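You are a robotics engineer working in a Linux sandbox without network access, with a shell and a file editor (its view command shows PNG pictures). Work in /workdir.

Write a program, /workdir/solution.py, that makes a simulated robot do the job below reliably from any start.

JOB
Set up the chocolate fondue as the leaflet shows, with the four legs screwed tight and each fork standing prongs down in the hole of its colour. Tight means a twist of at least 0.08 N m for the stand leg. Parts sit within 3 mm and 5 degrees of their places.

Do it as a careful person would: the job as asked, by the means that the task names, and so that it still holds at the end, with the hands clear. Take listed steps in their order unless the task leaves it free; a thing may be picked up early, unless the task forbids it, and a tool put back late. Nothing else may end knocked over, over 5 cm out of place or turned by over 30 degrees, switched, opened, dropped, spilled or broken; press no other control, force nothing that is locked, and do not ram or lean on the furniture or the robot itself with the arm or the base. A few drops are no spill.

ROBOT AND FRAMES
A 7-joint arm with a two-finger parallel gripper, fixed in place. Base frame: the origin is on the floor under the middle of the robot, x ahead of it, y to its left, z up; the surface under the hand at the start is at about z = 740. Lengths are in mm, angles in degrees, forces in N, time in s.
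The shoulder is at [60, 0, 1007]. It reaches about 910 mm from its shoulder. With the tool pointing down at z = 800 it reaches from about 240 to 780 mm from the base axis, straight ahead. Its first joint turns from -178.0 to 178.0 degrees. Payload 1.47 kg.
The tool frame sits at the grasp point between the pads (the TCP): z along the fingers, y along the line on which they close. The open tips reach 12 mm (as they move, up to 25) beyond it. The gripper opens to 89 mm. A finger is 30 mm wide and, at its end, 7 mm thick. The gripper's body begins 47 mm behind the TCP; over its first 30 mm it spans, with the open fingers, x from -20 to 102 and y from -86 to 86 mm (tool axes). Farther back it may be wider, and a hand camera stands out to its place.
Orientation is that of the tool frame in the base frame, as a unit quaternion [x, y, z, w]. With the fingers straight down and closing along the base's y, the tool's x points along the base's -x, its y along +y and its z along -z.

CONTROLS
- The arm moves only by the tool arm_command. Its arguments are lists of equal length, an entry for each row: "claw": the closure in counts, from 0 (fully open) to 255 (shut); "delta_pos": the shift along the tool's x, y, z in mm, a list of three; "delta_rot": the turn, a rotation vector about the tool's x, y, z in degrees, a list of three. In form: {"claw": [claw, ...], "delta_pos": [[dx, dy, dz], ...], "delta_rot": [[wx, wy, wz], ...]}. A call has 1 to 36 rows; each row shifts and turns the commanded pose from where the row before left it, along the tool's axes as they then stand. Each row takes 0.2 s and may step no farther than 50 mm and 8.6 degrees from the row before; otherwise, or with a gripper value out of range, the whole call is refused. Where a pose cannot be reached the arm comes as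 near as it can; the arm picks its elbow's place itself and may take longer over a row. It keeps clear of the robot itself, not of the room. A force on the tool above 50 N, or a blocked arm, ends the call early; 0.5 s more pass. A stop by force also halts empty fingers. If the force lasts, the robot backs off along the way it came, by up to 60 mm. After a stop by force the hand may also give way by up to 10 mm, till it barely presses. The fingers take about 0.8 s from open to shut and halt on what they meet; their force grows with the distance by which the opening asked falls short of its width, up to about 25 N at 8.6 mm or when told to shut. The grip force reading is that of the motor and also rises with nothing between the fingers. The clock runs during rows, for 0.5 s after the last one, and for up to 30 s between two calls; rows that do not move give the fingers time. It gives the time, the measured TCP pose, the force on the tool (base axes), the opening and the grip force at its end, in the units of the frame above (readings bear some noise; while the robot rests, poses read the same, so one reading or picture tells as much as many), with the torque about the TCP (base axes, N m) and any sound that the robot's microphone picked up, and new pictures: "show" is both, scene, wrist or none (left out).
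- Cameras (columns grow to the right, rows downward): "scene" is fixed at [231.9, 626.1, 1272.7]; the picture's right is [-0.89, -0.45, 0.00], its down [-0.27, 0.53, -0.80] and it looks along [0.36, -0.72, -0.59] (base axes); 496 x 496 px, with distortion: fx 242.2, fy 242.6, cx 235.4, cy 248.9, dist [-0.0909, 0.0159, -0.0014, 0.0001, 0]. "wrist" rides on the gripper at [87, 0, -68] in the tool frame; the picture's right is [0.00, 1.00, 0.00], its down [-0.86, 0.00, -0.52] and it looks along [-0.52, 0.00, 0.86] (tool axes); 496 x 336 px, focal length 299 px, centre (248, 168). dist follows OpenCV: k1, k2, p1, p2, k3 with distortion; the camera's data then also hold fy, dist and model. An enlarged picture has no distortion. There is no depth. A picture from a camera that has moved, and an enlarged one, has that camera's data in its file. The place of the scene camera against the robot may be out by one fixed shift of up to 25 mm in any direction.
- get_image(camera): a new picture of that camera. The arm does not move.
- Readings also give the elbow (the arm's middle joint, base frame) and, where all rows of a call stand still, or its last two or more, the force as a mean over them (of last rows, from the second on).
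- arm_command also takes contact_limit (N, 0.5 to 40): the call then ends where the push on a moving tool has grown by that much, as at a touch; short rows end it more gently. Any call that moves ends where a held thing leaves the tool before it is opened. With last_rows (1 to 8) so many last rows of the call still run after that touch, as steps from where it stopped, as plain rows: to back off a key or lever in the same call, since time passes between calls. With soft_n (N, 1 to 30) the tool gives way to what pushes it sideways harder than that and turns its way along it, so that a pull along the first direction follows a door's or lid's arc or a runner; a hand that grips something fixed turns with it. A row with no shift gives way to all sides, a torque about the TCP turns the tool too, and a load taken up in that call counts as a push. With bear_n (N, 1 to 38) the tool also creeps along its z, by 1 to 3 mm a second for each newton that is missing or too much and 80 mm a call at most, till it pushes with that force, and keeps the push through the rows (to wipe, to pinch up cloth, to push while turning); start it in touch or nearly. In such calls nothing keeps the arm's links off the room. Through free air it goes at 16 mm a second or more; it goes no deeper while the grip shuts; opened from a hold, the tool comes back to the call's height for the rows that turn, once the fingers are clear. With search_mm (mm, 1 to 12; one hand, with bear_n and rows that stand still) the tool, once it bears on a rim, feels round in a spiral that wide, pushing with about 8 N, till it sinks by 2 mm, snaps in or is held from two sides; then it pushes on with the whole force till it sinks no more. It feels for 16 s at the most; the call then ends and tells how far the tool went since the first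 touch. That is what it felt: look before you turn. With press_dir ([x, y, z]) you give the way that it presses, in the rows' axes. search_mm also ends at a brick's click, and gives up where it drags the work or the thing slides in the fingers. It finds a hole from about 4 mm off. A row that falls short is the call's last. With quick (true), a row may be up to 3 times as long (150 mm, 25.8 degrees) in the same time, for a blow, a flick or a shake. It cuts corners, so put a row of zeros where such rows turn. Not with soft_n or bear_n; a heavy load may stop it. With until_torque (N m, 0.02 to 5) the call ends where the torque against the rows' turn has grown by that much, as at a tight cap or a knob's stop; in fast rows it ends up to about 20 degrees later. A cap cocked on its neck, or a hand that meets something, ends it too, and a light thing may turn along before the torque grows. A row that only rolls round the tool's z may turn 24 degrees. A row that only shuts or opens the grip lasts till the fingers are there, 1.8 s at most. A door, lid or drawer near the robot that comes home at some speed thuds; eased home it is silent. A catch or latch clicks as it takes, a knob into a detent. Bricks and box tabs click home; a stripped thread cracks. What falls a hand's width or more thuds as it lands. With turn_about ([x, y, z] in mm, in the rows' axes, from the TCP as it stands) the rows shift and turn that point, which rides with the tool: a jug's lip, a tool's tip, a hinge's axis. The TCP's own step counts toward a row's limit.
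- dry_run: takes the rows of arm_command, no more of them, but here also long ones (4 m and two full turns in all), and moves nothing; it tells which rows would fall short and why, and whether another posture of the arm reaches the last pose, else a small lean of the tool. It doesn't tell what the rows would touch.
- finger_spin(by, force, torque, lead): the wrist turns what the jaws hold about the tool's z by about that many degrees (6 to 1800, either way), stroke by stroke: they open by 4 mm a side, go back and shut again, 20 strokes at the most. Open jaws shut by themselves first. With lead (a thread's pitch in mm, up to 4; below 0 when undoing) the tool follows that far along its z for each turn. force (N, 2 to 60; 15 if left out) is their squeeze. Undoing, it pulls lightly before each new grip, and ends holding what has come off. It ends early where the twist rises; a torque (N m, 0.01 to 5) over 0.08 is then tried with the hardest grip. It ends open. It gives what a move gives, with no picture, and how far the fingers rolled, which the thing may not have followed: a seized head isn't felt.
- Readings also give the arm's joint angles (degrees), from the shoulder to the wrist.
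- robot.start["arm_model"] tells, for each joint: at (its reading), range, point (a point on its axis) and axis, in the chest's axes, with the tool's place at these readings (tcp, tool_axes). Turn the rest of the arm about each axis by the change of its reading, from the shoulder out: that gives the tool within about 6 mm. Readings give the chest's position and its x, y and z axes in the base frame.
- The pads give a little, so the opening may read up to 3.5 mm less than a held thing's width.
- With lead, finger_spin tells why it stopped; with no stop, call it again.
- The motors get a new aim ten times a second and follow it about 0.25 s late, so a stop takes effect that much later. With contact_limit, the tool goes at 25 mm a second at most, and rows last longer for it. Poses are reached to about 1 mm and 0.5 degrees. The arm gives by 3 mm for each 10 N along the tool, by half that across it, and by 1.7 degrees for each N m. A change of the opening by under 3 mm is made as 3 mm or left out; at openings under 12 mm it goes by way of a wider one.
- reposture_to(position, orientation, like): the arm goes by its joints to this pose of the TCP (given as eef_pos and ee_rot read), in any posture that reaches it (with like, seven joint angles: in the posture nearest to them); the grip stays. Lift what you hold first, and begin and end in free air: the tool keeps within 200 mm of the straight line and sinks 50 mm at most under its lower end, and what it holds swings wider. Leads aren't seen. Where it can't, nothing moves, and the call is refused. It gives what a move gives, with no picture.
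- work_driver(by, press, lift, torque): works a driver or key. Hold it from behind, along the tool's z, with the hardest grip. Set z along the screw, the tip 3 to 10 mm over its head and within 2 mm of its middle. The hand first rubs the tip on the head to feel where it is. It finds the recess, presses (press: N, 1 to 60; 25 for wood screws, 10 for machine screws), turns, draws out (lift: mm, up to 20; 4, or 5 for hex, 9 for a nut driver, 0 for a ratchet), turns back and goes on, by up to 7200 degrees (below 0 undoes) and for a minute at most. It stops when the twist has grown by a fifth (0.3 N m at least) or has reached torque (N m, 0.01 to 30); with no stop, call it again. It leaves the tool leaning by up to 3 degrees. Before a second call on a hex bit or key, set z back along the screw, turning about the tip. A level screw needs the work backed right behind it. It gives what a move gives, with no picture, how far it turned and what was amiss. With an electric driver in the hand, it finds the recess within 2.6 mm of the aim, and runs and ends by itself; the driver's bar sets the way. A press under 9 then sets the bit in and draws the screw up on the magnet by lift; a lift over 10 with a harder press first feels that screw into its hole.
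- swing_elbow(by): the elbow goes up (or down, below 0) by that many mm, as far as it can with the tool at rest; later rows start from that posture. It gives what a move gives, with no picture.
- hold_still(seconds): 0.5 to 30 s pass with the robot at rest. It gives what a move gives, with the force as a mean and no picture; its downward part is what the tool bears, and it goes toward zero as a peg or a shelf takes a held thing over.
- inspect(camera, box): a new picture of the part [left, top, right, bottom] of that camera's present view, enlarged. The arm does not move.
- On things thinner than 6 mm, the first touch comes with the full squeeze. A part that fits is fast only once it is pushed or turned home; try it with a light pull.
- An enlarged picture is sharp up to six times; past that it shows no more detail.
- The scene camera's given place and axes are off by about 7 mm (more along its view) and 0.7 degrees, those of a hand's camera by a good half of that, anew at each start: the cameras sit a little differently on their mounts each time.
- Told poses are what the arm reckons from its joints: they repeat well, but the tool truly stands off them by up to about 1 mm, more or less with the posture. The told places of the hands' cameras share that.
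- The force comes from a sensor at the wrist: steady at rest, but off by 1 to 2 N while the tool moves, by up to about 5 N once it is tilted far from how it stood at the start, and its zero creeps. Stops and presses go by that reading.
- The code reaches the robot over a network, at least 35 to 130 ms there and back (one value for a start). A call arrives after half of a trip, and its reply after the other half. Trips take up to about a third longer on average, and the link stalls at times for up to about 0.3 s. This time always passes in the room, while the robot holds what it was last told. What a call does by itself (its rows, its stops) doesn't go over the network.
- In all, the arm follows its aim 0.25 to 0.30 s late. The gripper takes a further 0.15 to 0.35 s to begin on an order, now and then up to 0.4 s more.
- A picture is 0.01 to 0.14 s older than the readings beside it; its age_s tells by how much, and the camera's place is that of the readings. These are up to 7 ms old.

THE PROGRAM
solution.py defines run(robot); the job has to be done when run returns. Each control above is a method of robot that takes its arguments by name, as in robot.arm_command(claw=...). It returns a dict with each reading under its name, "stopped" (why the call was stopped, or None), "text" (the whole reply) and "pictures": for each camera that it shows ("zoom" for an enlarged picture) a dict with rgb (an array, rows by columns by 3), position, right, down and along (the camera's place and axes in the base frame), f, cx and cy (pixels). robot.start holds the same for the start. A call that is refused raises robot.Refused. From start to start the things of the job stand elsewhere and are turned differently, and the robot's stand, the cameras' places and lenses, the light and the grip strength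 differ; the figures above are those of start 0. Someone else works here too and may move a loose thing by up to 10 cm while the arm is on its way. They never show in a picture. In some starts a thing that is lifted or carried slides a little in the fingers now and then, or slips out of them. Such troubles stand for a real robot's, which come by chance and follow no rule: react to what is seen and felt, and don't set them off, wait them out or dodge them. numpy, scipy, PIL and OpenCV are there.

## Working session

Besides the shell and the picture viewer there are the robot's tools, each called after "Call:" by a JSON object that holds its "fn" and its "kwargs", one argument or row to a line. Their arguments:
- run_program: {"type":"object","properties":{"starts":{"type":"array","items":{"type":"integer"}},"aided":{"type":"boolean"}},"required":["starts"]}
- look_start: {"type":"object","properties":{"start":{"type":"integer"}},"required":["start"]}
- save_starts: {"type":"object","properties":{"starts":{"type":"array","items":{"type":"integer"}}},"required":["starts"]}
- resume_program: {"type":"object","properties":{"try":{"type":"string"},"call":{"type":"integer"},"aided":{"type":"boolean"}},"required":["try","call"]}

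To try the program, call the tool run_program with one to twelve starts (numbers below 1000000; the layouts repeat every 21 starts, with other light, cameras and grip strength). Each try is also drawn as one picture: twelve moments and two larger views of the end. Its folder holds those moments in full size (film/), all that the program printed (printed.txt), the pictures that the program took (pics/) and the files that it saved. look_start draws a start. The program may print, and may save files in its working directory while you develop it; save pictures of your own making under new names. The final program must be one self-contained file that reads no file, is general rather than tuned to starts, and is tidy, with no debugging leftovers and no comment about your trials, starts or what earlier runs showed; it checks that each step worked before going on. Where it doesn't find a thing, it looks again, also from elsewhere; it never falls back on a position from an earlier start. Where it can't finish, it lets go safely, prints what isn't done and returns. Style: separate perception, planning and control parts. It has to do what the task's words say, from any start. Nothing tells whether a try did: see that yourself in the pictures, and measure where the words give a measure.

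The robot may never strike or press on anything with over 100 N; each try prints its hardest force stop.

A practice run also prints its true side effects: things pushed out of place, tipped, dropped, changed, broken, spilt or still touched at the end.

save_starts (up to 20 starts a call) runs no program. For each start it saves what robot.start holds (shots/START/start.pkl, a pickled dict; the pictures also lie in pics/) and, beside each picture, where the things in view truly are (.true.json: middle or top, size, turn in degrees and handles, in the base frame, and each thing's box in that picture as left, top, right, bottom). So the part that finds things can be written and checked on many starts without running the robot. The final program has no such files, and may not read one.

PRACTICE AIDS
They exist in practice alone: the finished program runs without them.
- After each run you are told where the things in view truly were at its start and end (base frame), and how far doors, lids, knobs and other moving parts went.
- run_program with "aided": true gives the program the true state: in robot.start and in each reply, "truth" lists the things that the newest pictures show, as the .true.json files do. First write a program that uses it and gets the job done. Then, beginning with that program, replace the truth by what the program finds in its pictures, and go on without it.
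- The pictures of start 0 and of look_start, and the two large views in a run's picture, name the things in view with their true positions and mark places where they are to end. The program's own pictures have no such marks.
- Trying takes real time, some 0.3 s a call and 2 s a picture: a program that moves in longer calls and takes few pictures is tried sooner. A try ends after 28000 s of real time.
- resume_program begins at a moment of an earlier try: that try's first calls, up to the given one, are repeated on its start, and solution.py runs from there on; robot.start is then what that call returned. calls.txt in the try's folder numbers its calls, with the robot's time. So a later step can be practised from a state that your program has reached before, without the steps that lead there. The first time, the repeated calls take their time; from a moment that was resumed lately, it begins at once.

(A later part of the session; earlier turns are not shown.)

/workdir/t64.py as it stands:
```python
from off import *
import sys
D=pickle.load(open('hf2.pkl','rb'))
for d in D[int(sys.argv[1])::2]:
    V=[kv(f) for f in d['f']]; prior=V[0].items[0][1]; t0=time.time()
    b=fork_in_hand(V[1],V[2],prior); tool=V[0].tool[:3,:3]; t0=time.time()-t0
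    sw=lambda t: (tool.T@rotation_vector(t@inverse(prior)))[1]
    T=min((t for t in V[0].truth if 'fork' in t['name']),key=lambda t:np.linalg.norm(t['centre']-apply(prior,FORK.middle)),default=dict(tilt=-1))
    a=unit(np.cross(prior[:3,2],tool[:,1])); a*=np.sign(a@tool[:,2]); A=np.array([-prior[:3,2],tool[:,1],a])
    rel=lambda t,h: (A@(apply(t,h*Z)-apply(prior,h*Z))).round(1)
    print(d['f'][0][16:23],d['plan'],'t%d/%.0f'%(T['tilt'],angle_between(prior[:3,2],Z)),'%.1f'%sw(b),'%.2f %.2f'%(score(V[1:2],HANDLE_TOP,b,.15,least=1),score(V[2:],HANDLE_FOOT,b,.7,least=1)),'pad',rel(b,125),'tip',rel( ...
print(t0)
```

```bash
cd /workdir && (python3 t64.py 0 > o1.txt & python3 t64.py 1 > o2.txt; wait); sort o1.txt o2.txt | sed 's/  */ /g; s/\[ /[/g'
```

```text
0.9200725555419922
0.920525074005127
01/v008 ln6 t0/0 -0.4 0.76 0.57 pad [1.4 -0.8 0.2] tip [-1.8 -0.7] TTIWT
01/v017 ln0 t0/0 -0.8 0.71 -0.09 pad [1.1 -0.1 -0.9] tip [0.1 -2.7] J2TTTTT
01/v026 ln6 t1/0 -0.3 0.76 0.29 pad [1.1 0.1 -0.9] tip [0.7 -1.7] IWT
01/v035 ln-6 t0/0 0.3 0.64 0.55 pad [1.6 -0.2 0.6] tip [-1. 1.3] IWF
01/v052 ln24 t1/0 -0.2 0.89 0.24 pad [3.6 -1. -0.4] tip [-1.4 -0.8] TTIWF
01/v056 ln24 t95/98 2.4 0.90 -0.03 pad [-4.5 0.3 -0.9] tip [-0.8 4.4] 
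01/v065 ln24 t0/0 -0.1 0.88 0.17 pad [0.8 -0.6 -1.2] tip [-0.9 -1.4] IWF
01/v069 ln24 t91/90 -1.4 0.90 0.20 pad [-1.4 0.7 0.3] tip [1.2 -2.9] 
01/v079 ln30 t0/0 -1.1 0.90 0.15 pad [1.7 -0.9 -1.4] tip [-1.5 -3.9] TTIWF
01/v083 ln30 t89/90 0.8 0.91 0.29 pad [-3.2 0.8 -0.6] tip [-0.1 1.1] 
01/v093 ln30 t0/0 -1.0 0.90 0.23 pad [1.9 -1.3 -1.6] tip [-2. -3.8] TTIWF
01/v097 ln30 t88/90 1.9 0.91 0.32 pad [-5.3 1. -1. ] tip [0.6 3.1] 
01/v107 ln30 t0/0 -0.9 0.91 0.18 pad [1.3 -0.9 -1.3] tip [-1.7 -3.2] IWF
01/v111 ln30 t92/90 -2.1 0.88 0.28 pad [1.8 0.9 1.3] tip [0.9 -3.2] 
01/v121 ln30 t0/0 -1.1 0.89 0.16 pad [3.6 -1. -1.5] tip [-1.8 -3.8] IWF
01/v125 ln30 t91/90 -1.7 0.90 0.29 pad [3. 0.4 0.8] tip [0.7 -3. ] 
01/v135 ln30 t1/0 -0.9 0.90 0.20 pad [1.6 -0.9 -1.3] tip [-1.7 -3.3] IWF
01/v139 ln30 t91/90 -1.8 0.90 0.27 pad [3.4 0.8 2.2] tip [0.3 -1.7] 
02/v009 ln-6 t0/0 -0.6 0.84 -0.03 pad [1.7 -0.3 -0.2] tip [-0.5 -1.6] J9IWF
02/v013 ln-6 t82/90 8.1 0.81 0.55 pad [-1. 0.4 0.7] tip [-0.2 18.3] 
02/v021 ln-6 t0/0 -0.6 0.81 0.15 pad [1.4 0. 0.2] tip [-0.5 -1.2] IWT
02/v030 ln-6 t0/0 -0.8 0.82 0.58 pad [1.4 -0.1 0.1] tip [-0.2 -1.7] J9TTTTT
02/v034 ln-6 t93/90 -7.2 0.67 -0.25 pad [-0.8 0.8 -3.3] tip [0.7 -18.9] 
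02/v052 ln18 t13/0 -1.5 0.45 -0.27 pad [-6.9 -3.1 -3.1] tip [-4.6 -6.5] IWF
02/v056 ln18 t96/90 -6.2 0.90 0.40 pad [1.2 -2.6 -10.6] tip [-4.3 -24.2] 
02/v064 ln18 t13/0 -14.2 0.88 0.06 pad [0.1 -0.8 -9.7] tip [-1.4 -40.4] IWF
02/v068 ln18 t103/90 -13.4 0.90 0.00 pad [6.3 -0.7 -13.8] tip [-0.2 -42.7] 
02/v076 ln18 t14/0 -4.9 0.29 -0.27 pad [3.7 -2.2 5.5] tip [-1. -5.2] IWF
02/v080 ln18 t104/90 -13.3 0.68 0.00 pad [4.5 -2.3 -10.4] tip [-2. -39.1] 
02/v088 ln18 t0/0 -0.7 0.87 -0.07 pad [0.9 -0.9 -0.4] tip [-2. -1.9] TTIWT
03/v008 ln-6 t0/0 -0.7 0.84 0.49 pad [1.7 -0.1 1.9] tip [-0.4 0.4] J-3.5TI
03/v017 ln-6 t1/0 -0.8 0.84 0.80 pad [1.9 0.3 2. ] tip [0.5 0.4] TTIWT
03/v026 ln0 t1/0 -0.1 0.63 0.36 pad [0.8 -0.6 -0.6] tip [-0. -0.8] J-9TTTT
03/v042 ln0 t90/90 -0.3 0.86 -0.29 pad [-0.6 0.7 -2.6] tip [0.3 -3.3] 
03/v048 ln18 t0/0 0.1 0.84 0.34 pad [2. 0.3 -0.7] tip [-0.4 -0.5] IWT
03/v057 ln-6 t0/0 0.7 0.60 0.74 pad [1.2 -0.4 0.9] tip [-0.7 2.5] J9TTTTT
03/v061 ln-6 t83/90 7.8 0.76 0.50 pad [-0.9 0.4 1.3] tip [-0.6 18.2] 
03/v069 ln-6 t0/0 1.1 0.70 0.25 pad [1.4 -0.8 1.7] tip [-1.6 4.2] TTTTIWT
04/v008 ln0 t0/0 -0.3 0.81 0.37 pad [2. 0.4 -0.4] tip [0.5 -1. ] J-3.5TI
04/v017 ln-6 t1/0 0.5 0.65 0.59 pad [1.5 0.1 1.7] tip [0.1 2.9] J3.5TTT
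04/v026 ln-6 t0/1 -0.0 0.72 0.36 pad [1.3 0. 0.6] tip [0.5 0.6] J2TTIWT
04/v035 ln-6 t0/0 0.4 0.66 0.37 pad [2.4 -0.2 1. ] tip [-0.7 2. ] IWT
04/v044 ln-6 t0/0 -0.0 0.82 0.68 pad [1.9 -0. 0.9] tip [0.4 0.8] J-3.5TI
05/v009 ln-6 t0/0 -0.7 0.79 0.27 pad [1.9 -0.9 0.3] tip [-1.2 -1.3] TTIWT
05/v018 ln-6 t1/0 -0.1 0.75 0.46 pad [2.4 0.1 1.5] tip [0.3 1.2] J-3.5TI
05/v027 ln0 t0/0 -0.1 0.75 0.56 pad [2.2 0.9 -0.8] tip [1.6 -0.9] J-2TTTT
05/v036 ln-6 t0/0 0.4 0.69 0.56 pad [1.8 0.1 0.9] tip [-0.5 1.8] J2TTTTT
05/v045 ln-6 t1/1 -0.6 0.83 0.04 pad [2.3 -1. -0.4] tip [-1.8 -1.7] J-9TTTT
05/v049 ln-6 t99/90 -8.7 0.79 0.15 pad [-0.2 1.2 -0.7] tip [0.7 -19.6] 
05/v060 ln24 t0/0 -0.3 0.79 0.44 pad [2. -1.2 0.2] tip [-1.8 -0.4] IWT
06/v008 ln-6 t0/0 -0.3 0.82 0.24 pad [3.2 -0.4 0.9] tip [-0.9 0.2] TTIWT
06/v017 ln-6 t1/1 -0.4 0.84 0.68 pad [3.6 0. 1.5] tip [-0.3 0.6] J9TTTTT
06/v021 ln-6 t81/90 9.1 0.54 0.10 pad [-1.3 0.8 6.4] tip [0.9 26.2] 
06/v069 ln-6 t1/0 -0.7 0.81 0.75 pad [2.2 -0.2 0.7] tip [0.1 -0.8] TTIWT
07/v008 ln0 t1/0 -0.6 0.72 -0.18 pad [0.9 -0.7 -2.1] tip [0.5 -3.5] TIWF
07/v012 ln0 t79/90 10.6 0.80 0.44 pad [-1.6 -0.1 -4.1] tip [1. 18.8] 
07/v020 ln12 t0/0 -0.4 0.84 -0.13 pad [0.7 0.6 -2.4] tip [0.6 -3.2] TTIWT
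07/v029 ln-6 t0/1 0.3 0.69 0.35 pad [2.1 -0.2 0.7] tip [-0.2 1.4] J-3.5IW
07/v038 ln0 t1/0 0.1 0.57 0.74 pad [1.6 0.8 -1.2] tip [1.2 -0.9] TTIWT
07/v047 ln-6 t0/0 0.2 0.64 0.35 pad [1.7 0.6 -1.8] tip [0.7 -1.2] J2TTTTT
08/v008 ln-6 t1/0 0.6 0.84 0.62 pad [1.5 0.7 2.2] tip [0.9 3.6] J3.5TTT
08/v017 ln-6 t0/0 -0.5 0.80 0.42 pad [1.3 0.2 0.2] tip [0.3 -0.8] J9TTTTT
08/v021 ln-6 t80/90 9.6 0.80 0.72 pad [-0.3 -0.1 1. ] tip [-0. 21.9] 
08/v029 ln-6 t1/0 -0.1 0.74 0.40 pad [3.2 0.5 1.2] tip [0.4 1. ] TTIWT
08/v038 ln0 t0/0 0.0 0.52 0.63 pad [0.5 -0.7 -0.2] tip [-0.8 -0.2] J-3.5TT
08/v042 ln0 t81/90 9.8 0.65 0.63 pad [2.3 0.2 -1.7] tip [0.3 19.7] 
08/v051 ln0 t0/0 -0.1 0.58 0.62 pad [1.9 -0.1 -0.4] tip [-0.4 -0.6] TTTTIWF
09/v008 ln0 t1/0 -0.5 0.79 0.12 pad [1.5 -0.5 0.3] tip [-0.7 -0.8] J-9TTTT
09/v012 ln0 t98/90 -8.3 0.81 0.35 pad [-0.6 0.3 0.2] tip [-0.2 -17.8] 
09/v020 ln30 t1/0 -0.8 0.89 0.10 pad [6.3 0.3 -0.2] tip [-0.6 -1.9] IWF
09/v024 ln30 t85/90 4.1 0.91 0.14 pad [-0.2 -0.6 6.6] tip [-1.3 15.4] 
09/v032 ln24 t1/1 -0.7 0.82 0.15 pad [4.4 0.3 -0.1] tip [-0.8 -1.7] IWF
09/v036 ln24 t86/90 3.6 0.87 0.05 pad [-0.8 -0.8 6.5] tip [-1.4 14.4] 
09/v044 ln24 t0/0 -0.6 0.80 0.28 pad [4.9 0.5 0.1] tip [-0.1 -1.2] IWF
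09/v048 ln24 t81/90 8.0 0.87 -0.01 pad [1.6 -0.4 -2.5] tip [-1.6 15. ] 
09/v056 ln24 t1/1 -1.2 0.84 0.18 pad [4.7 -0. -0.4] tip [-1.1 -2.9] TTIWT
10/v008 ln-6 t0/0 -0.5 0.83 0.04 pad [0.8 0.2 -0.5] tip [0.5 -1.7] J-3.5TI
10/v017 ln-6 t1/0 -0.7 0.83 0.81 pad [0.4 0.6 0.5] tip [0.6 -1. ] TTIWT
10/v026 ln0 t0/0 -0.1 0.58 0.54 pad [1. -0.6 -0.8] tip [-0.6 -1. ] J-3.5TT
10/v030 ln0 t93/90 -3.3 0.85 -0.05 pad [-0. 0.8 0.6] tip [0.8 -6.6] 
10/v038 ln0 t0/0 0.4 0.50 0.88 pad [1.1 -0.4 -0.9] tip [-0.3 -0.1] IWT
10/v047 ln-6 t1/0 1.8 0.72 0.12 pad [1.3 -0.6 0.5] tip [-1.4 4.5] J-2TIWT
10/v056 ln-18 t90/90 0.2 0.77 0.05 pad [-0.2 -0.5 -0.3] tip [-0.7 0.1] 
10/v062 ln6 t0/0 0.2 0.86 0.68 pad [2.3 1. 0.2] tip [-0. 0.7] J9IWF
10/v066 ln6 t82/90 8.1 0.82 -0.10 pad [-4.6 -1.2 -3.1] tip [-1.6 14.5] 
10/v075 ln6 t1/0 0.4 0.85 0.08 pad [3.4 -1.8 0.9] tip [-3. 1.7] TTTTTTI
11/v009 ln-6 t0/0 -0.4 0.84 0.79 pad [2. -0.3 1.4] tip [-0.1 0.4] J-3.5TI
11/v018 ln-6 t0/0 0.4 0.70 0.58 pad [1.4 0.4 0.2] tip [0. 1.2] J-3.5TI
11/v028 ln-6 t0/0 0.4 0.66 0.28 pad [1.1 -0.2 -1.5] tip [-0.4 -0.6] J3.5TTT
11/v048 ln24 t0/0 -0.5 0.76 0.60 pad [7.7 0.5 4.1] tip [0.3 3.1] IWF
11/v052 ln24 t90/90 -1.3 0.81 0.27 pad [-0.3 -0.9 -0.4] tip [-1.9 -3.2] 
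11/v064 ln18 t0/0 -0.3 0.65 0.55 pad [9. 0.8 4. ] tip [0.5 3.4] IWT
12/v009 ln6 t1/0 0.1 0.76 0.35 pad [1. 0.2 -0.2] tip [0.8 -0. ] J9IWF
12/v013 ln6 t81/90 8.0 0.76 -0.16 pad [-0.6 -0.1 -0.2] tip [-0.2 17.2] 
12/v021 ln6 t1/0 0.1 0.64 0.25 pad [1.8 -0.2 0.1] tip [0.4 0.3] TTIWT
12/v031 ln0 t0/0 -0.9 0.75 0.34 pad [1.5 0.2 -0.5] tip [-0.6 -2.5] TTIWT
12/v041 ln6 t0/0 0.1 0.68 0.68 pad [0.5 -0.3 -1.5] tip [0.6 -1.4] J2TTTTT
12/v045 ln6 t87/90 3.3 0.63 0.19 pad [-0.3 -0.3 1.9] tip [0.5 9. ] 
12/v056 ln6 t1/0 -1.0 0.77 0.32 pad [2.1 0.8 -2.7] tip [1.5 -4.9] TTIWT
```

```bash
cd /workdir && grep -h -E "PROBE|no plan|CRASH" runs/026_start20{02,05,08,11}/log.txt | sed 's/  */ /g; s/\[ /[/g' | cut -c12-140 | head -70; cat t57.py; python3 t57.py 2>&1 | tail -32 | cut -c1-220
```

```text
 PROBE pot (0, 0) [-0.1 0.5 10.3] True F [-0.3 0.1 -0.4] at [-19.2 8.9]
 PROBE pot (1, 0) [0.9 0.1 11.3] True F [-0.6 0.2 0.4] at [108.9 -25.3]
 PROBE pot (-1, 0) [-1. -0.1 9.1] True F [-0.5 0. 0.2] at [98.7 109.7]
 PROBE pot (0, 1) [0.2 1.6 11. ] True F [-0.2 0.1 0.3] at [31.4 -57.9]
 PROBE pot (0, -1) [0.7 -0.6 10.9] True F [-0.8 0.2 0.5] at [222.3 -60.6]
 PROBE pot (2, 0) [1.7 0.8 11.8] True F [-0.8 0. -0.1] at [188. -4.7]
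 PROBE pot (-2, 0) [-1.6 0.3 8.5] True F [-0.1 -0.3 0.1] at [-78.9 81.3]
 PROBE pot (0, 2) [-0.3 2. 10.7] True F [0.2 -0.2 0.6] at [-142.1 27.5]
 PROBE pot (0, -2) [0. -2.3 11.4] True F [-0.4 0. 0.5] at [133.4 83.9]
 PROBE pot (3.5, 0) [3.8 -0.3 13.3] True F [-0.1 0.1 0.8] at [-35.8 41.7]
 PROBE pot (-3.5, 0) [-3.2 0.2 1.2] False F [0.1 0.2 2.2] at [-48.8 -22.5]
 PROBE pot (0, 3.5) [0.3 3.3 11.4] True F [-0.3 -0.5 0.3] at [43.3 155.4]
 PROBE pot (0, -3.5) [0.5 -2.3 11.4] True F [-0.8 0.6 1.2] at [68.7 34.7]
 PROBE pot (0, 0) [-0. 0.4 9.5] True F [0.1 0.2 0.3] at [-145.4 -70.3]
PROBE pot (0, 0) [-0.7 0.5 10.3] True F [-0.3 0.2 -0.3] at [31.1 -248.7]
PROBE pot (1, 0) [0.8 -0.2 9.3] True F [-0.1 -0.8 0.1] at [26.7 303.4]
 PROBE pot (-1, 0) [-1.7 0.2 0.7] False F [-0.6 0.2 0.3] at [235.7 -58.8]
 PROBE pot (0, 1) [-0.3 0.3 9.1] True F [-0.2 -0.1 0. ] at [-16.2 -188.1]
 PROBE pot (0, -1) [-1.2 -1.2 7.8] True F [0.1 0.9 0. ] at [-71.8 -126.5]
 PROBE pot (2, 0) [2.1 0.7 10.9] True F [-0.6 -0.2 0.3] at [135.3 68.7]
 PROBE pot (-2, 0) [-1.9 0.6 1. ] False F [-0.1 0.5 1.3] at [-44.7 -42.7]
 PROBE pot (0, 2) [0.8 2.1 10.9] True F [0.2 0.3 0.1] at [-148.9 -187.1]
 PROBE pot (0, -2) [-0. -1. 9.1] True F [-0.2 0.4 -0.2] at [114.1 -84.1]
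 PROBE pot (3.5, 0) [3.2 0.2 11.9] True F [-0.7 0.4 0.5] at [97. -185.6]
 PROBE pot (-3.5, 0) [-3.3 0.7 10. ] True F [0.1 0.6 -0.1] at [-46.7 -279.6]
 PROBE pot (0, 3.5) [0.5 2.9 12. ] True F [-0.4 0.3 0.5] at [41.1 -173.8]
 PROBE pot (0, -3.5) [-0.6 -3.7 12.6] True F [-0.3 0. 0.2] at [105.3 -3.4]
 PROBE pot (0, 0) [0.4 0.1 10.3] True F [-0.1 0.6 0.1] at [6.7 -243. ]
 PROBE pot (0, 0) [-1.1 0.2 8.9] True F [-0.5 -0.3 0.2] at [85.7 55. ]
 PROBE pot (1, 0) [1.3 0.2 10.6] True F [-0.3 -0.5 0.4] at [27.7 18.2]
 PROBE pot (-1, 0) [-0.9 0. 0.9] False F [0. -0.2 -0.2] at [-26. -15.4]
 PROBE pot (0, 1) [-0. 1.2 9.4] True F [-0.6 -0.3 0.3] at [100.7 84.6]
 PROBE pot (0, -1) [0.4 -0.5 9.3] True F [-0.2 0.6 0.3] at [-47.2 -242.9]
 PROBE pot (2, 0) [1.5 0.1 10.5] True F [-0.8 0. 0.5] at [170.6 -32. ]
 PROBE pot (-2, 0) [-2.1 -0.3 1.4] False F [-0.2 0.1 0.2] at [89.9 -12.7]
 PROBE pot (0, 2) [-0.2 2.2 10.2] True F [-0.6 0. 0.3] at [140.7 -51.2]
 PROBE pot (0, -2) [0.3 -1.1 10.4] True F [-0.3 0.2 -0.1] at [72.8 -113.5]
 PROBE pot (3.5, 0) [3.3 0.6 12.7] True F [-0.4 0. 0.7] at [-22.2 19.5]
 PROBE pot (-3.5, 0) [-3.3 -0.5 9.9] True F [-0.2 0.1 0.5] at [138.8 -3.8]
 PROBE pot (0, 3.5) [0.4 2.5 10.7] True F [-0.7 0. 0.8] at [92.2 -1.9]
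 PROBE pot (0, -3.5) [0.8 -3.6 12.3] True F [-0.1 0.1 -0.2] at [26. -71.2]
 PROBE pot (0, 0) [0.1 -0.1 9.4] True F [0.3 0.3 0.2] at [-169.8 -136.5]
PROBE pot (0, 0) [0.9 0.3 3.3] False F [-0.1 0.1 0. ] at [53.4 -33.4]
PROBE pot (1, 0) [1. 0.2 2.8] False F [-0.2 0.1 0. ] at [86.8 -53.4]
PROBE pot (-1, 0) [-3.5 -0.5 2.5] False F [0. 0.3 -0.1] at [0.7 -150.5]
PROBE pot (0, 1) [-1.8 1.1 1.9] False F [0.2 0.2 0.1] at [-87.5 -76.5]
PROBE pot (0, -1) [0.3 -1.5 2.7] False F [0. 0. 0.2] at [-21.7 -39.4]
PROBE pot (2, 0) [0.1 -0.1 1.4] False F [0. -0.2 -0.1] at [20.7 116.5]
PROBE pot (-2, 0) [-4. 0.7 2.3] False F [0.3 -0.1 0.3] at [17.4 -55.9]
PROBE pot (0, 2) [-1.8 2.4 1.8] False F [0.1 -0.2 0.2] at [25.2 -32.8]
PROBE pot (0, -2) [0.9 -1.4 3.1] False F [0.2 0. 0.3] at [-69.3 -29.1]
PROBE pot (3.5, 0) [1.5 0.1 2.3] True F [-0.8 0. 0.5] at [123.6 71.5]
PROBE pot (-3.5, 0) [-3. 0.6 2.4] False F [-0.3 0. 0.2] at [98.5 -19.5]
PROBE pot (0, 3.5) [0.7 3.5 3.2] False F [-0.1 -0.3 0.2] at [-28.3 20.7]
PROBE pot (0, -3.5) [-0.2 -3.2 3.3] False F [0. 0. -0.1] at [20.7 -10.3]
PROBE pot (0, 0) [0.1 0.1 2.9] False F [0.1 -0.2 0.1] at [-34.2 77. ]
from off import *
import re,sys
np.set_printoptions(precision=1,suppress=True)
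for d in sorted(glob.glob('runs/02[1-9]_start1??')):
    try: L=open(d+'/log.txt').read().split('\n')
    except: continue
    out=[];on=False
    for l in L:
        l=re.sub(' +',' ',l).replace('[ ','[')
        if 'STATE ====' in l: on=l.endswith(('lid','pot')); on and out.append(l[-3:].upper())
        if not on: continue
        if ' plan ' in l: end='END' in l
        if 'lowered' in l and end: out.append('L'+l.split()[3])
        if 'under_lid' in l: out.append('u'+l.split('under_lid ')[1].split(']')[0].replace(' ',',')+']')
        if 'settled' in l: out.append('S'+l.split('settled ')[1].replace(' ',','))
        if 'on_seat' in l:
            T={t['name']:t for t in kv(glob.glob(d+'/'+re.findall(r'v\d+',l)[1]+'_*')[0]).truth}; B=[t for n,t in T.items() if 'board' in n][0]; P=T.get('fondue pot')
            if not P: continue
            c=np.array(B['centre'][:2]); pa=np.array(P['centre'][:2])-32.5*direction(np.array(P['yaw']-90.))[:2]
            out.append('{p%.0f y%+d'%(np.linalg.norm(pa-c),wrap(P['yaw']-B['yaw']))+(' l%.0f'%np.linalg.norm(T['fondue pot lid']['centre'][:2]-c) if 'on_seat lid' in l else '')+'}')
        if 'TROUBLE' in l: out.append('!')
    if out: print(d[5:].replace('_start','/'),*out)
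021/108 POT L10.8 S[-0.5,-0.3,-11.9] {p1 y-2} LID L3.7 S[-3.8,-4.,-2.5] {p1 y-2 l2} ! L6.2 S[-1.1,-0.1,-6.,] {p1 y-2 l0}
021/109 POT L9.6 S[-0.2,-0.6,-12.,] {p1 y+2} ! L11.7 S[1.4,1.,-10.2] {p1 y+14} ! L-0.2 {p2 y-1} LID L0.5 {p2 y-1 l2}
021/113 POT L0.2 {p1 y-1} LID L5.7 S[-0.8,-3.4,-4.,] {p1 y-1 l2} ! L5.3 S[-1.6,-4.9,-3.4] {p2 y+0 l3} ! L5.9 S[-0.7,-4.4,-4.4] {p1 y-1 l3} ! L5.8 S[-0.8,-4.2,-4.8] {p2 y-1 l3} ! LID L6.6 S[0.3,-0.6,-5.8] {p1 y+0 l1}
021/115 POT L9.1 S[0.4,1.6,-8.2] {p2 y+2} LID L5.5 S[-1.,-0.7,-5.1] {p1 y+2 l2}
021/116 POT L0.9 {p1 y+1} LID L4.5 S[-4.,0.1,-4.6] {p1 y+1 l2} ! L6.4 S[0.,0.6,-5.6] {p1 y+1 l0}
021/118 POT L0.5 {p1 y-1} LID L0.6 {p1 y-1 l1}
021/119 POT L9.6 S[0.,0.4,-10.3] {p1 y+0} LID L4.1 S[-1.4,-4.3,-3.4] {p1 y+0 l2} ! L5.8 S[0.7,0.,-5.4] {p1 y+1 l2}
021/120 POT L-0.2 {p1 y-1} LID L1.2 {p1 y-1 l2}
025/123 POT L9.9 S[-3.,1.3,-11.2] {p2 y-2} LID ! u[0.1,-0.4] L0.5 {p1 y-2 l2}
025/124 POT L9.4 S[-0.3,-0.1,-11.8] {p1 y-2} LID u[0.,-0.3] L4.7 S[-1.1,-5.2,-3.2] {p1 y-2 l2} ! u[-0.5,-2.1] L5.7 S[-0.9,-3.5,-4.1] {p1 y-1 l2}
025/152 POT L-1.5 {p1 y+1} LID u[0.4,0.3] L5.5 S[-0.7,-3.8,-4.9] {p1 y+2 l2}
025/153 POT L11.5 S[-0.1,-0.8,-12.,] {p1 y-1} LID u[-2.9,-2.6] L5.6 S[3.3,0.6,-4.8] {p2 y+3 l2} ! u[2.8,2.,] L0.5 {p1 y+3 l2}
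025/154 POT L12.5 S[0.1,-0.6,-11.6] {p1 y+1} LID u[-0.1,0.3] L6.2 S[-1.2,-4.1,-4.8] {p1 y+4 l2} ! u[-0.,-1.3] L5.4 S[-2.8,-1.5,-3.7] {p1 y+4 l2}
```

```bash
cd /workdir && cat src/37_grasp.py; grep -h under_lid runs/025_start*/log.txt | cut -c1-80
```

```text
# ======================================================================================
# Planning: grasps and transfers
# ======================================================================================

APPROACH = 70.0         # how far from a part the hand stops to look at it
ANY_SPIN = np.arange(0, 360, 15.0)
LEANS = (0, 8, -8, 16, -16, 25, -25, 35, -35)


@dataclass(eq=False)
class Grasp:
    hold: np.ndarray        # the tool's pose in the part's frame
    width: float            # of the part between the pads
    opening: float          # with which the fingers come
    cost: float
    skew: np.ndarray = field(default_factory=pose)      # how the closing fingers turn the part

    def entry(self, at):
        return at @ self.skew @ self.hold


def grasps_from_above(width, room, tip_height, bite, radius=0.0, leans=LEANS, cost=0.0):
    """Grasps on an upright part, across its middle or, with a radius, on its wall.

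    The pads cover `bite` of it, and their lowest corner stays at tip_height.
    """
    for yaw, lean, flip in itertools.product(ANY_SPIN, leans, (0, 180) if radius else (0,)):
        sine, cosine = abs(np.sin(np.radians(lean))), np.cos(np.radians(lean))
        centre = turn(Z, yaw) @ shift(0, radius, tip_height + bite) @ turn(Z, flip) @ turn(Y, lean) @ DOWN
        beyond = (bite - 15 * sine) / cosine
        if beyond > 3:
            yield Grasp(backed(centre, tip_depth(width) - beyond), width, width + room, cost + 1.5 * abs(lean))


def grasps_on_rod(part, width, ways, best_height, cost=0.0, room=12.0):
    """Grasps on a rod that lies, where it is this wide.

    Each way gives the height on the rod, how the tool leans along it, how it is rolled about it
    and how skew it comes to it.
    """
    axis = np.outer(span(40, 0.5), Z)
    wider = part.kind.surface[np.abs(part.kind.surface[:, 1]) > width / 2 + 0.5]

    def on_pads(tips, points):
        local = apply(inverse(tips), points)
        return points[(np.abs(local[:, 0]) < 15) & (local[:, 2] < 0)]

    for (height, lean, roll, skew), flip in itertools.product(ways, (0, 180)):
        below = min(apply(part.at, height * Z)[2] - part.floor - 1.6, 11)
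        opening = width + room + 0.6 * abs(skew)
        turned = pose(about(2, roll) @ about(1, 90 + lean) @ about(2, flip))
        corner = 15 * abs(turned[0, 0]) + (opening / 2 + 7) * abs(turned[0, 1])
        tips = turned @ shift(z=(below - corner) / turned[0, 2])
        cover = tips[0, 3] / np.cos(np.radians(roll)) + 15 * abs(np.sin(np.radians(lean)))
        if cover > 2.5:
            tips = shift(z=height - on_pads(tips, axis)[:, 2].mean()) @ tips
            if not len(on_pads(tips, wider)):
                more = abs(roll) + 3 * abs(skew) + 10 * max(6 - cover, 0) + 0.5 * abs(height - best_height)
                yield Grasp(backed(tips, tip_depth(width)), width, opening, cost + more,
                            shift(z=height) @ turn(X, skew) @ shift(z=-height))


def odd_grasps(part):
    """Many more grasps on a leg or a fork that lies where the usual ones can't be made: skew, or with little room."""
    if not part.kind.is_rod or upright(part.at):
        return []
    width, heights = (16, (20, 66)) if part.kind is LEG else (12, (106, 164))
    ways = np.random.default_rng(0).uniform([heights[0], -60, -18, -45], [heights[1], 60, 18, 45], (12000, 4))
    return [*grasps_on_rod(part, width, ways, np.mean(heights)),
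            *grasps_on_rod(part, width, ways[:3000] * [1, 1, 2.2, 0], np.mean(heights), cost=30, room=6.0)]


def grasps_for(part):
    kind, ways = part.kind, itertools.product
    leans = LEANS + (45, -45, 55, -55) * (not upright(part.at))
    if kind is FORK and upright(part.at):
        return [*grasps_from_above(12, 12, 140, 26)]
    if kind is FORK:
        return [replace(grasp, cost=grasp.cost + 40 * (grasp.hold[2, 0] < 0))       # best with the camera at the handle's end
                for grasp in grasps_on_rod(part, 12, ways([125], span(48, 6), span(30, 7.5), [0]), 125)]
    if kind is LEG and not upright(part.at):
        return [*grasps_on_rod(part, 16, ways([55, 63, 34], span(50, 10), span(12, 6), [0]), 55),
                *grasps_on_rod(part, 16, ways([50, 62, 38], span(50, 10), span(8, 8), (-35, -20, 20, 35)), 50),
                *grasps_on_rod(part, 22.4, ways([5], span(56, 8), span(8, 8), [0]), 5, cost=90)]
    if kind is LEG:
        return [*grasps_from_above(16, 14, 47, 22, leans=(0, 15, -15, 30, -30, 45, -45))]
    if kind is HOLDER:
        return [*grasps_from_above(47, 14, 8, 7.6)]
    if kind is TEA_LIGHT:
        return [*grasps_from_above(38.4, 14, 11.5, 6.5)]
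    if kind is RING:
        return [*grasps_from_above(27, 14, 3, 10.5, 54.5)]
    if kind is POT:
        return [*grasps_from_above(8, 16, 34, 28, 49.5, leans)]
    if kind is LID:
        return [*grasps_from_above(26, 16, 25, 16, leans=leans)]
    return [*grasps_from_above(55.4, 14, 15, 17, leans=leans), *grasps_from_above(8, 14, 15, 17, 23.7, leans, 15)]


def spun(at, spins=ANY_SPIN):
    """The poses that a part has when it is turned about its own axis."""
    return list(at @ turn(Z, np.asarray(spins, float)))


def free_spots(scene, part, count=3):
    """Roomy places on the table within easy reach, for putting a part down."""
    points = scene.obstacles(without=part)[::5, :2]
    radius, bearing = grid(np.arange(340, 640, 20.0), bearing_of(scene.board[:3, 3]) + span(66, 3))
    spots = radius[:, None] * direction(bearing) + SHOULDER * [1, 1, 0]
    room = cKDTree(points).query(spots[:, :2])[0]
    cost = 0.25 * np.abs(radius - 480) + 0.05 * np.linalg.norm(spots[:, :2] - part.middle[:2], axis=1) - np.minimum(room, 100)
    chosen = []
    for spot in spots[np.argsort(cost)]:
        on_mat = apply(inverse(scene.board), spot)[1] > MAT_END + 60
        if on_mat and scene.is_open(spot, 45) and all(np.linalg.norm(spot - other) > 70 for other in chosen):
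            chosen.append(spot)
            if len(chosen) == count:
                break
    return chosen


def resting_places(scene, part, rest, headings=(0,)):
    """Poses in which the part rests on the table in this way, turned by these angles from the robot's bearing."""
    points = cKDTree(scene.obstacles(without=part))
    centred = shift(*-apply(rest, part.kind.middle)[:2]) @ rest
    places = [shift(*spot) @ turn(Z, bearing_of(spot) + angle) @ centred
              for spot in free_spots(scene, part, 5) for angle in headings]
    rooms = [points.query(apply(at, part.kind.surface[::7]), distance_upper_bound=40)[0].min() for at in places]
    ends = [apply(at, np.outer(part.kind.box[:, 2], Z)) for at in places]
    return [at for at, room, both in zip(places, rooms, ends) if room > 15 and scene.is_open(both, 25).all()]


@dataclass
class Transfer:
    grasp: Grasp
    posture: np.ndarray     # of the arm as it comes to the part
    target: np.ndarray      # the part's pose at the end
    cost: float


class Planner:
    """Chooses how to take one part and how to put it down."""

    def __init__(self, scene, part):
        self.scene, self.part, self.points = scene, part, scene.obstacles(without=part)
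        self.tree, self.stances, self.failed = cKDTree(self.points), {}, scene.failed_grasps

    def stance(self, tool, opening, rise):
        """The cost and posture of a tool that comes down by rise and leaves along its axis."""
        key = (*np.round(tool[:3].ravel(), 2), opening, rise)
        if key not in self.stances:
            self.stances[key] = self.rate(tool, opening, rise)
        return self.stances[key]

    def rate(self, tool, opening, rise):
        boxes = hand_boxes(opening)
        found = postures(tool) if lowest(tool, boxes) > 0.8 else []
        if not len(found):
            return np.inf, None
        near = self.points[self.tree.query_ball_point(backed(tool, 90)[:3, 3], 220)]
        ways = ([backed(tool, length) for length in np.linspace(0, APPROACH, 4)]
                + [shift(z=height) @ tool for height in np.arange(rise, 0, -25)])
        room = 10.0
        for way in ways:
            room = gap(near, way, boxes, room)
            if room < 1.2 or lowest(way, boxes) < 0.8:
                return np.inf, None
        for joints in found[np.argsort(strain(found))][:60:6]:
            if arm_is_clear(self.points[::7], joints):
                wrist = chain(joints)[1][4] - SHOULDER
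                stretch = max(np.linalg.norm(wrist + way[:3, 3] - tool[:3, 3]) for way in ways) - FULL_STRETCH
                return (strain(joints) + 0.6 * (10 - room) ** 2 + 2 * max(25 - lowest(tool, BODY_BOXES), 0)
                        + 2 * max(stretch + 20, 0)), joints
        return np.inf, None

    def picks(self, grasps):
        """(cost, grasp, posture) for the grasps that can be made, the best first."""
        own, found, best = self.part.points, [], np.inf
        for grasp in sorted(grasps, key=lambda g: g.cost):
            if grasp.cost > best + 60:
                break
            tool = grasp.entry(self.part.at)
            cost, joints = self.stance(tool, grasp.opening, 0)
            if joints is not None and gap(own, tool, hand_boxes(grasp.opening), 3) > 2:
                cost += sum(40 for other in self.failed if is_near(tool, other, 15, 20))
                found.append((cost + grasp.cost, grasp, joints))
                best = min(best, found[-1][0])
        return sorted(found, key=lambda pick: pick[0])

    def placings(self, grasp, start, targets, rise):
        """(cost, target) for the targets at which a part that is held so can be put down."""
        for target in targets:
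            tips = lowest(target @ grasp.hold, finger_boxes(grasp.width))
            target = shift(z=np.clip(1 - tips, 0, 8 * (not upright(target)))) @ target
            tool = target @ grasp.hold
            arc = turn(Z, bearing_of(tool[:3, 3]) - bearing_of(start[:3, 3]))
            cost = self.stance(tool, grasp.width + RELEASE, rise)[0]
            if cost < np.inf:
                cost += 0.15 * np.linalg.norm(rotation_vector(inverse(arc @ start) @ tool))
                yield cost + 60 * (self.part.kind is LEG and not upright(target)), target

    def strain_below(self, joints, tool, rise):
        """The worst strain as the arm goes down by rise to this pose and then away; infinite if it can't."""
        path = track(joints, steps(shift(z=rise + 0.1) @ tool, tool, 20, 7) + steps(tool, backed(tool, APPROACH), 20, 7))
        return strain(np.array(path)).max() if path and all(arm_is_clear(self.points[::7], q) for q in path) else np.inf

    def carry(self, grasp, start, joints, target, rise):
        """The route that brings the held part to `rise` above the target, and the worst strain from there on.

        None if there is no route, or if the arm can't go on down and away from its end.
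        """
        tool = target @ grasp.hold
        route = find_route(start, joints, shift(z=rise) @ tool, self.points, hand_boxes(grasp.width),
                           load_boxes(self.part.kind, grasp.hold))
        worst = self.strain_below(route[1], tool, rise) if route else np.inf
        return (route[0], worst) if worst < np.inf else None

    def carry_low(self, grasp, start, joints, target, rise, limit):
        """A route to the same end that hugs the table; None if there is none within this limit of strain."""
        kind, hand, goal = self.part.kind, hand_boxes(grasp.width), shift(z=rise) @ target @ grasp.hold
        hull = np.vstack([box_points(np.eye(4), *box, 22) for box in hand])
        load = apply(inverse(grasp.hold), kind.surface[::len(kind.surface) // 150])
        for across in low_routes(Terrain(self.scene, self.points), start, goal, hull, load):
            up, down = steps(start, across[0], 20, 7), steps(across[-1], goal, 20, 7)
            route = up + across + across[-1:] + down + [goal]
            path = track(joints, route)
            if (path and all(gap(self.points, tool, hand, 2) > 0.5 for tool in up + down)
                    and all(gap(self.points, tool, hand, 7) >= 7 for tool in across)
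                    and all(arm_is_clear(self.points[::7], q) for q in path[::-2])
                    and self.strain_below(path[-1], target @ grasp.hold, rise) < limit):
                return route
        return None

    def transfer(self, grasps, targets, rise, limit=np.inf):
        """The best way to move the part to one of the targets; None if there is none within the limit of cost."""
        options, bound, best = [], limit, None
        for cost, grasp, joints in self.picks(grasps):
            if cost > bound or len(options) > 600:
                break
            for more, target in self.placings(grasp, grasp.entry(self.part.at), targets, rise):
                options.append(Transfer(grasp, joints, target, cost + more))
                bound = min(bound, cost + more + 40)
        for plan in sorted(options, key=lambda option: option.cost)[:40]:
            if plan.cost >= (best.cost if best else limit):
                break
            start = plan.grasp.entry(self.part.at)
            reached = track(plan.posture, steps(start, backed(start, APPROACH), 20, 7))
            carried = reached and self.carry(plan.grasp, start, plan.posture, plan.target, rise)
            if carried:
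                plan = replace(plan, posture=reached[-1], cost=plan.cost + 0.5 * max(carried[1] - 60, 0))
                best = plan if best is None or plan.cost < best.cost else best
        return best


def low_views(scene, part):
    """Poses of the tool from which the camera sees under a part's rim, from different sides, the easiest first."""
    planner, options = Planner(scene, part), []
    for offset, slant, roll in itertools.product(span(120, 20), (62, 55), (180, 0)):
        tool = looking_at(part.middle, 270, bearing_of(part.middle) + offset, slant, roll)
        cost = planner.stance(tool, FULL_OPENING, 0)[0]
        sight = np.linspace(part.middle, apply(tool, CAMERA_IN_TOOL[:3, 3]), 12)[3:]
        if cost < np.inf and lowest(tool, hand_boxes(FULL_OPENING)) > 40:
            options.append((cost + 62 - slant + max(35 - planner.tree.query(sight)[0].min(), 0), offset, tool))
    chosen = []
    for _, offset, tool in sorted(options, key=lambda option: option[0]):
        if all(abs(offset - other) > 30 for other, _ in chosen):
            chosen.append((offset, tool))
    return [tool for _, tool in chosen]
 799 1782.9 under_lid [ 0.1 -0.4] 0.64 58
 619 1360.3 under_lid [ 0.  -0.3] 0.67 52
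 697 1476.3 under_lid [-0.5 -2.1] 0.62 51
 689 1492.7 under_lid [0.4 0.3] 0.66 42
 678 1504.0 under_lid [-2.9 -2.6] 0.80 19
 755 1625.2 under_lid [2.8 2. ] 0.75 56
 722 1571.3 under_lid [-0.1  0.3] 0.71 54
 800 1692.9 under_lid [-0.  -1.3] 0.71 60
```

```bash
cd /workdir && for r in runs/02[1-5]_start*; do e=$(grep " END " $r/log.txt | tail -1 | sed 's/  */ /g' | cut -c1-200); case "$e" in *"{}"*) ;; *) echo "${r#runs/} $e";; esac; done | grep -v "plan "; cat t23.py
```

```text
021_start108 1313 2426.3 END {'inner right fork': 'no fork was found'} 1 cpu 180
021_start112 1199 2549.0 END {'ring': "the ring's sockets don't show"} 3 cpu 163
021_start114 1303 2505.8 END {'back left leg': 'the back left leg does not go in'} 4 cpu 217
022_start126 
022_start127 1135 2477.9 END {'inner left fork': 'no fork was found', 'inner right fork': 'no fork was found'} 19 cpu 877
022_start128 1354 2096.8 END {'back right leg': 'the leg is not where it was'} 17 cpu 342
022_start129 1440 2167.8 END {'tea light': 'the pot is not where it was'} 15 cpu 170
022_start130  954 2201.5 END {'inner left fork': 'no fork was found', 'inner right fork': 'no fork was found', 'middle right fork': "the fork can't be taken so that it goes in"} 19 cpu 804
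022_start131 1361 2137.1 END {'back left leg': 'the back left leg does not go in'} 19 cpu 207
022_start132 1381 2046.7 END {'back left dish': 'the fingers met something on their way to the dish', 'front right dish': 'the dish is not where it was'} 15 cpu 157
022_start133  997 2121.1 END {'inner right fork': 'no fork was found', 'middle right fork': "the fork can't be taken so that it goes in", 'outer right fork': 'the outer right fork does not go in'} 18 cpu 677
022_start134 1306 2060.0 END {'back left leg': 'the fingers met something on their way to the leg', 'back right leg': 'the back right leg does not go in'} 19 cpu 223
022_start135 1426 2002.7 END {'tea light holder': 'the tea light holder does not sit right', 'front right dish': 'the dish is not where it was'} 15 cpu 169
022_start136 1087 2042.6 END {'inner left fork': 'there is no room to take it', 'inner right fork': 'no fork was found', 'outer right fork': 'there is no room to take it', 'middle left fork': 'no fork was found'} 
022_start137 1299 2091.5 END {'back left leg': 'the arm was stopped: stopped in row 5: the held thing left the tool; the commanded pose is now the measured one', 'back right leg': 'the back right leg does not go i
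023_start139  909 2059.9 END {'inner left fork': 'no fork was found'} 19 cpu 1201
024_start142 1505 2960.0 END {'inner left fork': 'no fork was found', 'inner right fork': 'no fork was found', 'middle right fork': 'there is no room to take it'} 18 cpu 1170
024_start145 1506 2738.0 END {'middle left fork': 'no fork was found'} 15 cpu 640
024_start148 1149 2191.2 END {'inner right fork': 'there is no room to take it'} 17 cpu 694
024_start151 1171 2255.7 END {'inner left fork': 'no fork was found', 'middle right fork': 'the middle right fork does not go in'} 18 cpu 492
025_start1002 1656 2347.2 END {'tea light holder': 'there is no room to take it', 'tea light': 'there is no room to take it'} 15 cpu 405
025_start123 1554 3362.2 END {'middle left fork': 'there is no room to take it'} 1 cpu 989
025_start3003 2048 3421.5 END {'back left leg': 'the arm was stopped: stopped in row 26: the force on the tool passed its limit at 66 N (the readings are from after the stop); the commanded pose is now the measured
025_start3004 1322 2101.2 END {'back left leg': "the arm can't change its posture", 'back right leg': "the arm can't change its posture", 'front left leg': "the arm can't change its posture", 'front right leg': "th
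025_start3005 2153 3827.5 END {'back left leg': 'the back left leg does not go in'} 19 cpu 838
from off import *
import sys
def load_scene(f):
    d=pickle.load(open(f,'rb')); S=Scene.__new__(Scene); S.__dict__.update(d['scene']); parts=[]
    for q in S.parts:
        p=Part.__new__(Part); p.__dict__.update(q); p.kind=KN[q['kind']]; parts.append(p)
    S.parts=parts; S.failed_grasps=[]; return S
if __name__=='__main__':
  for f in sys.argv[1:]:
    S=load_scene(f)
    for p in S.parts:
        if p.kind in (FORK,LEG): print(p.kind.name,p.middle,'%.0f'%heading(p.at[:3,2]),p.colour,p.placed)
```

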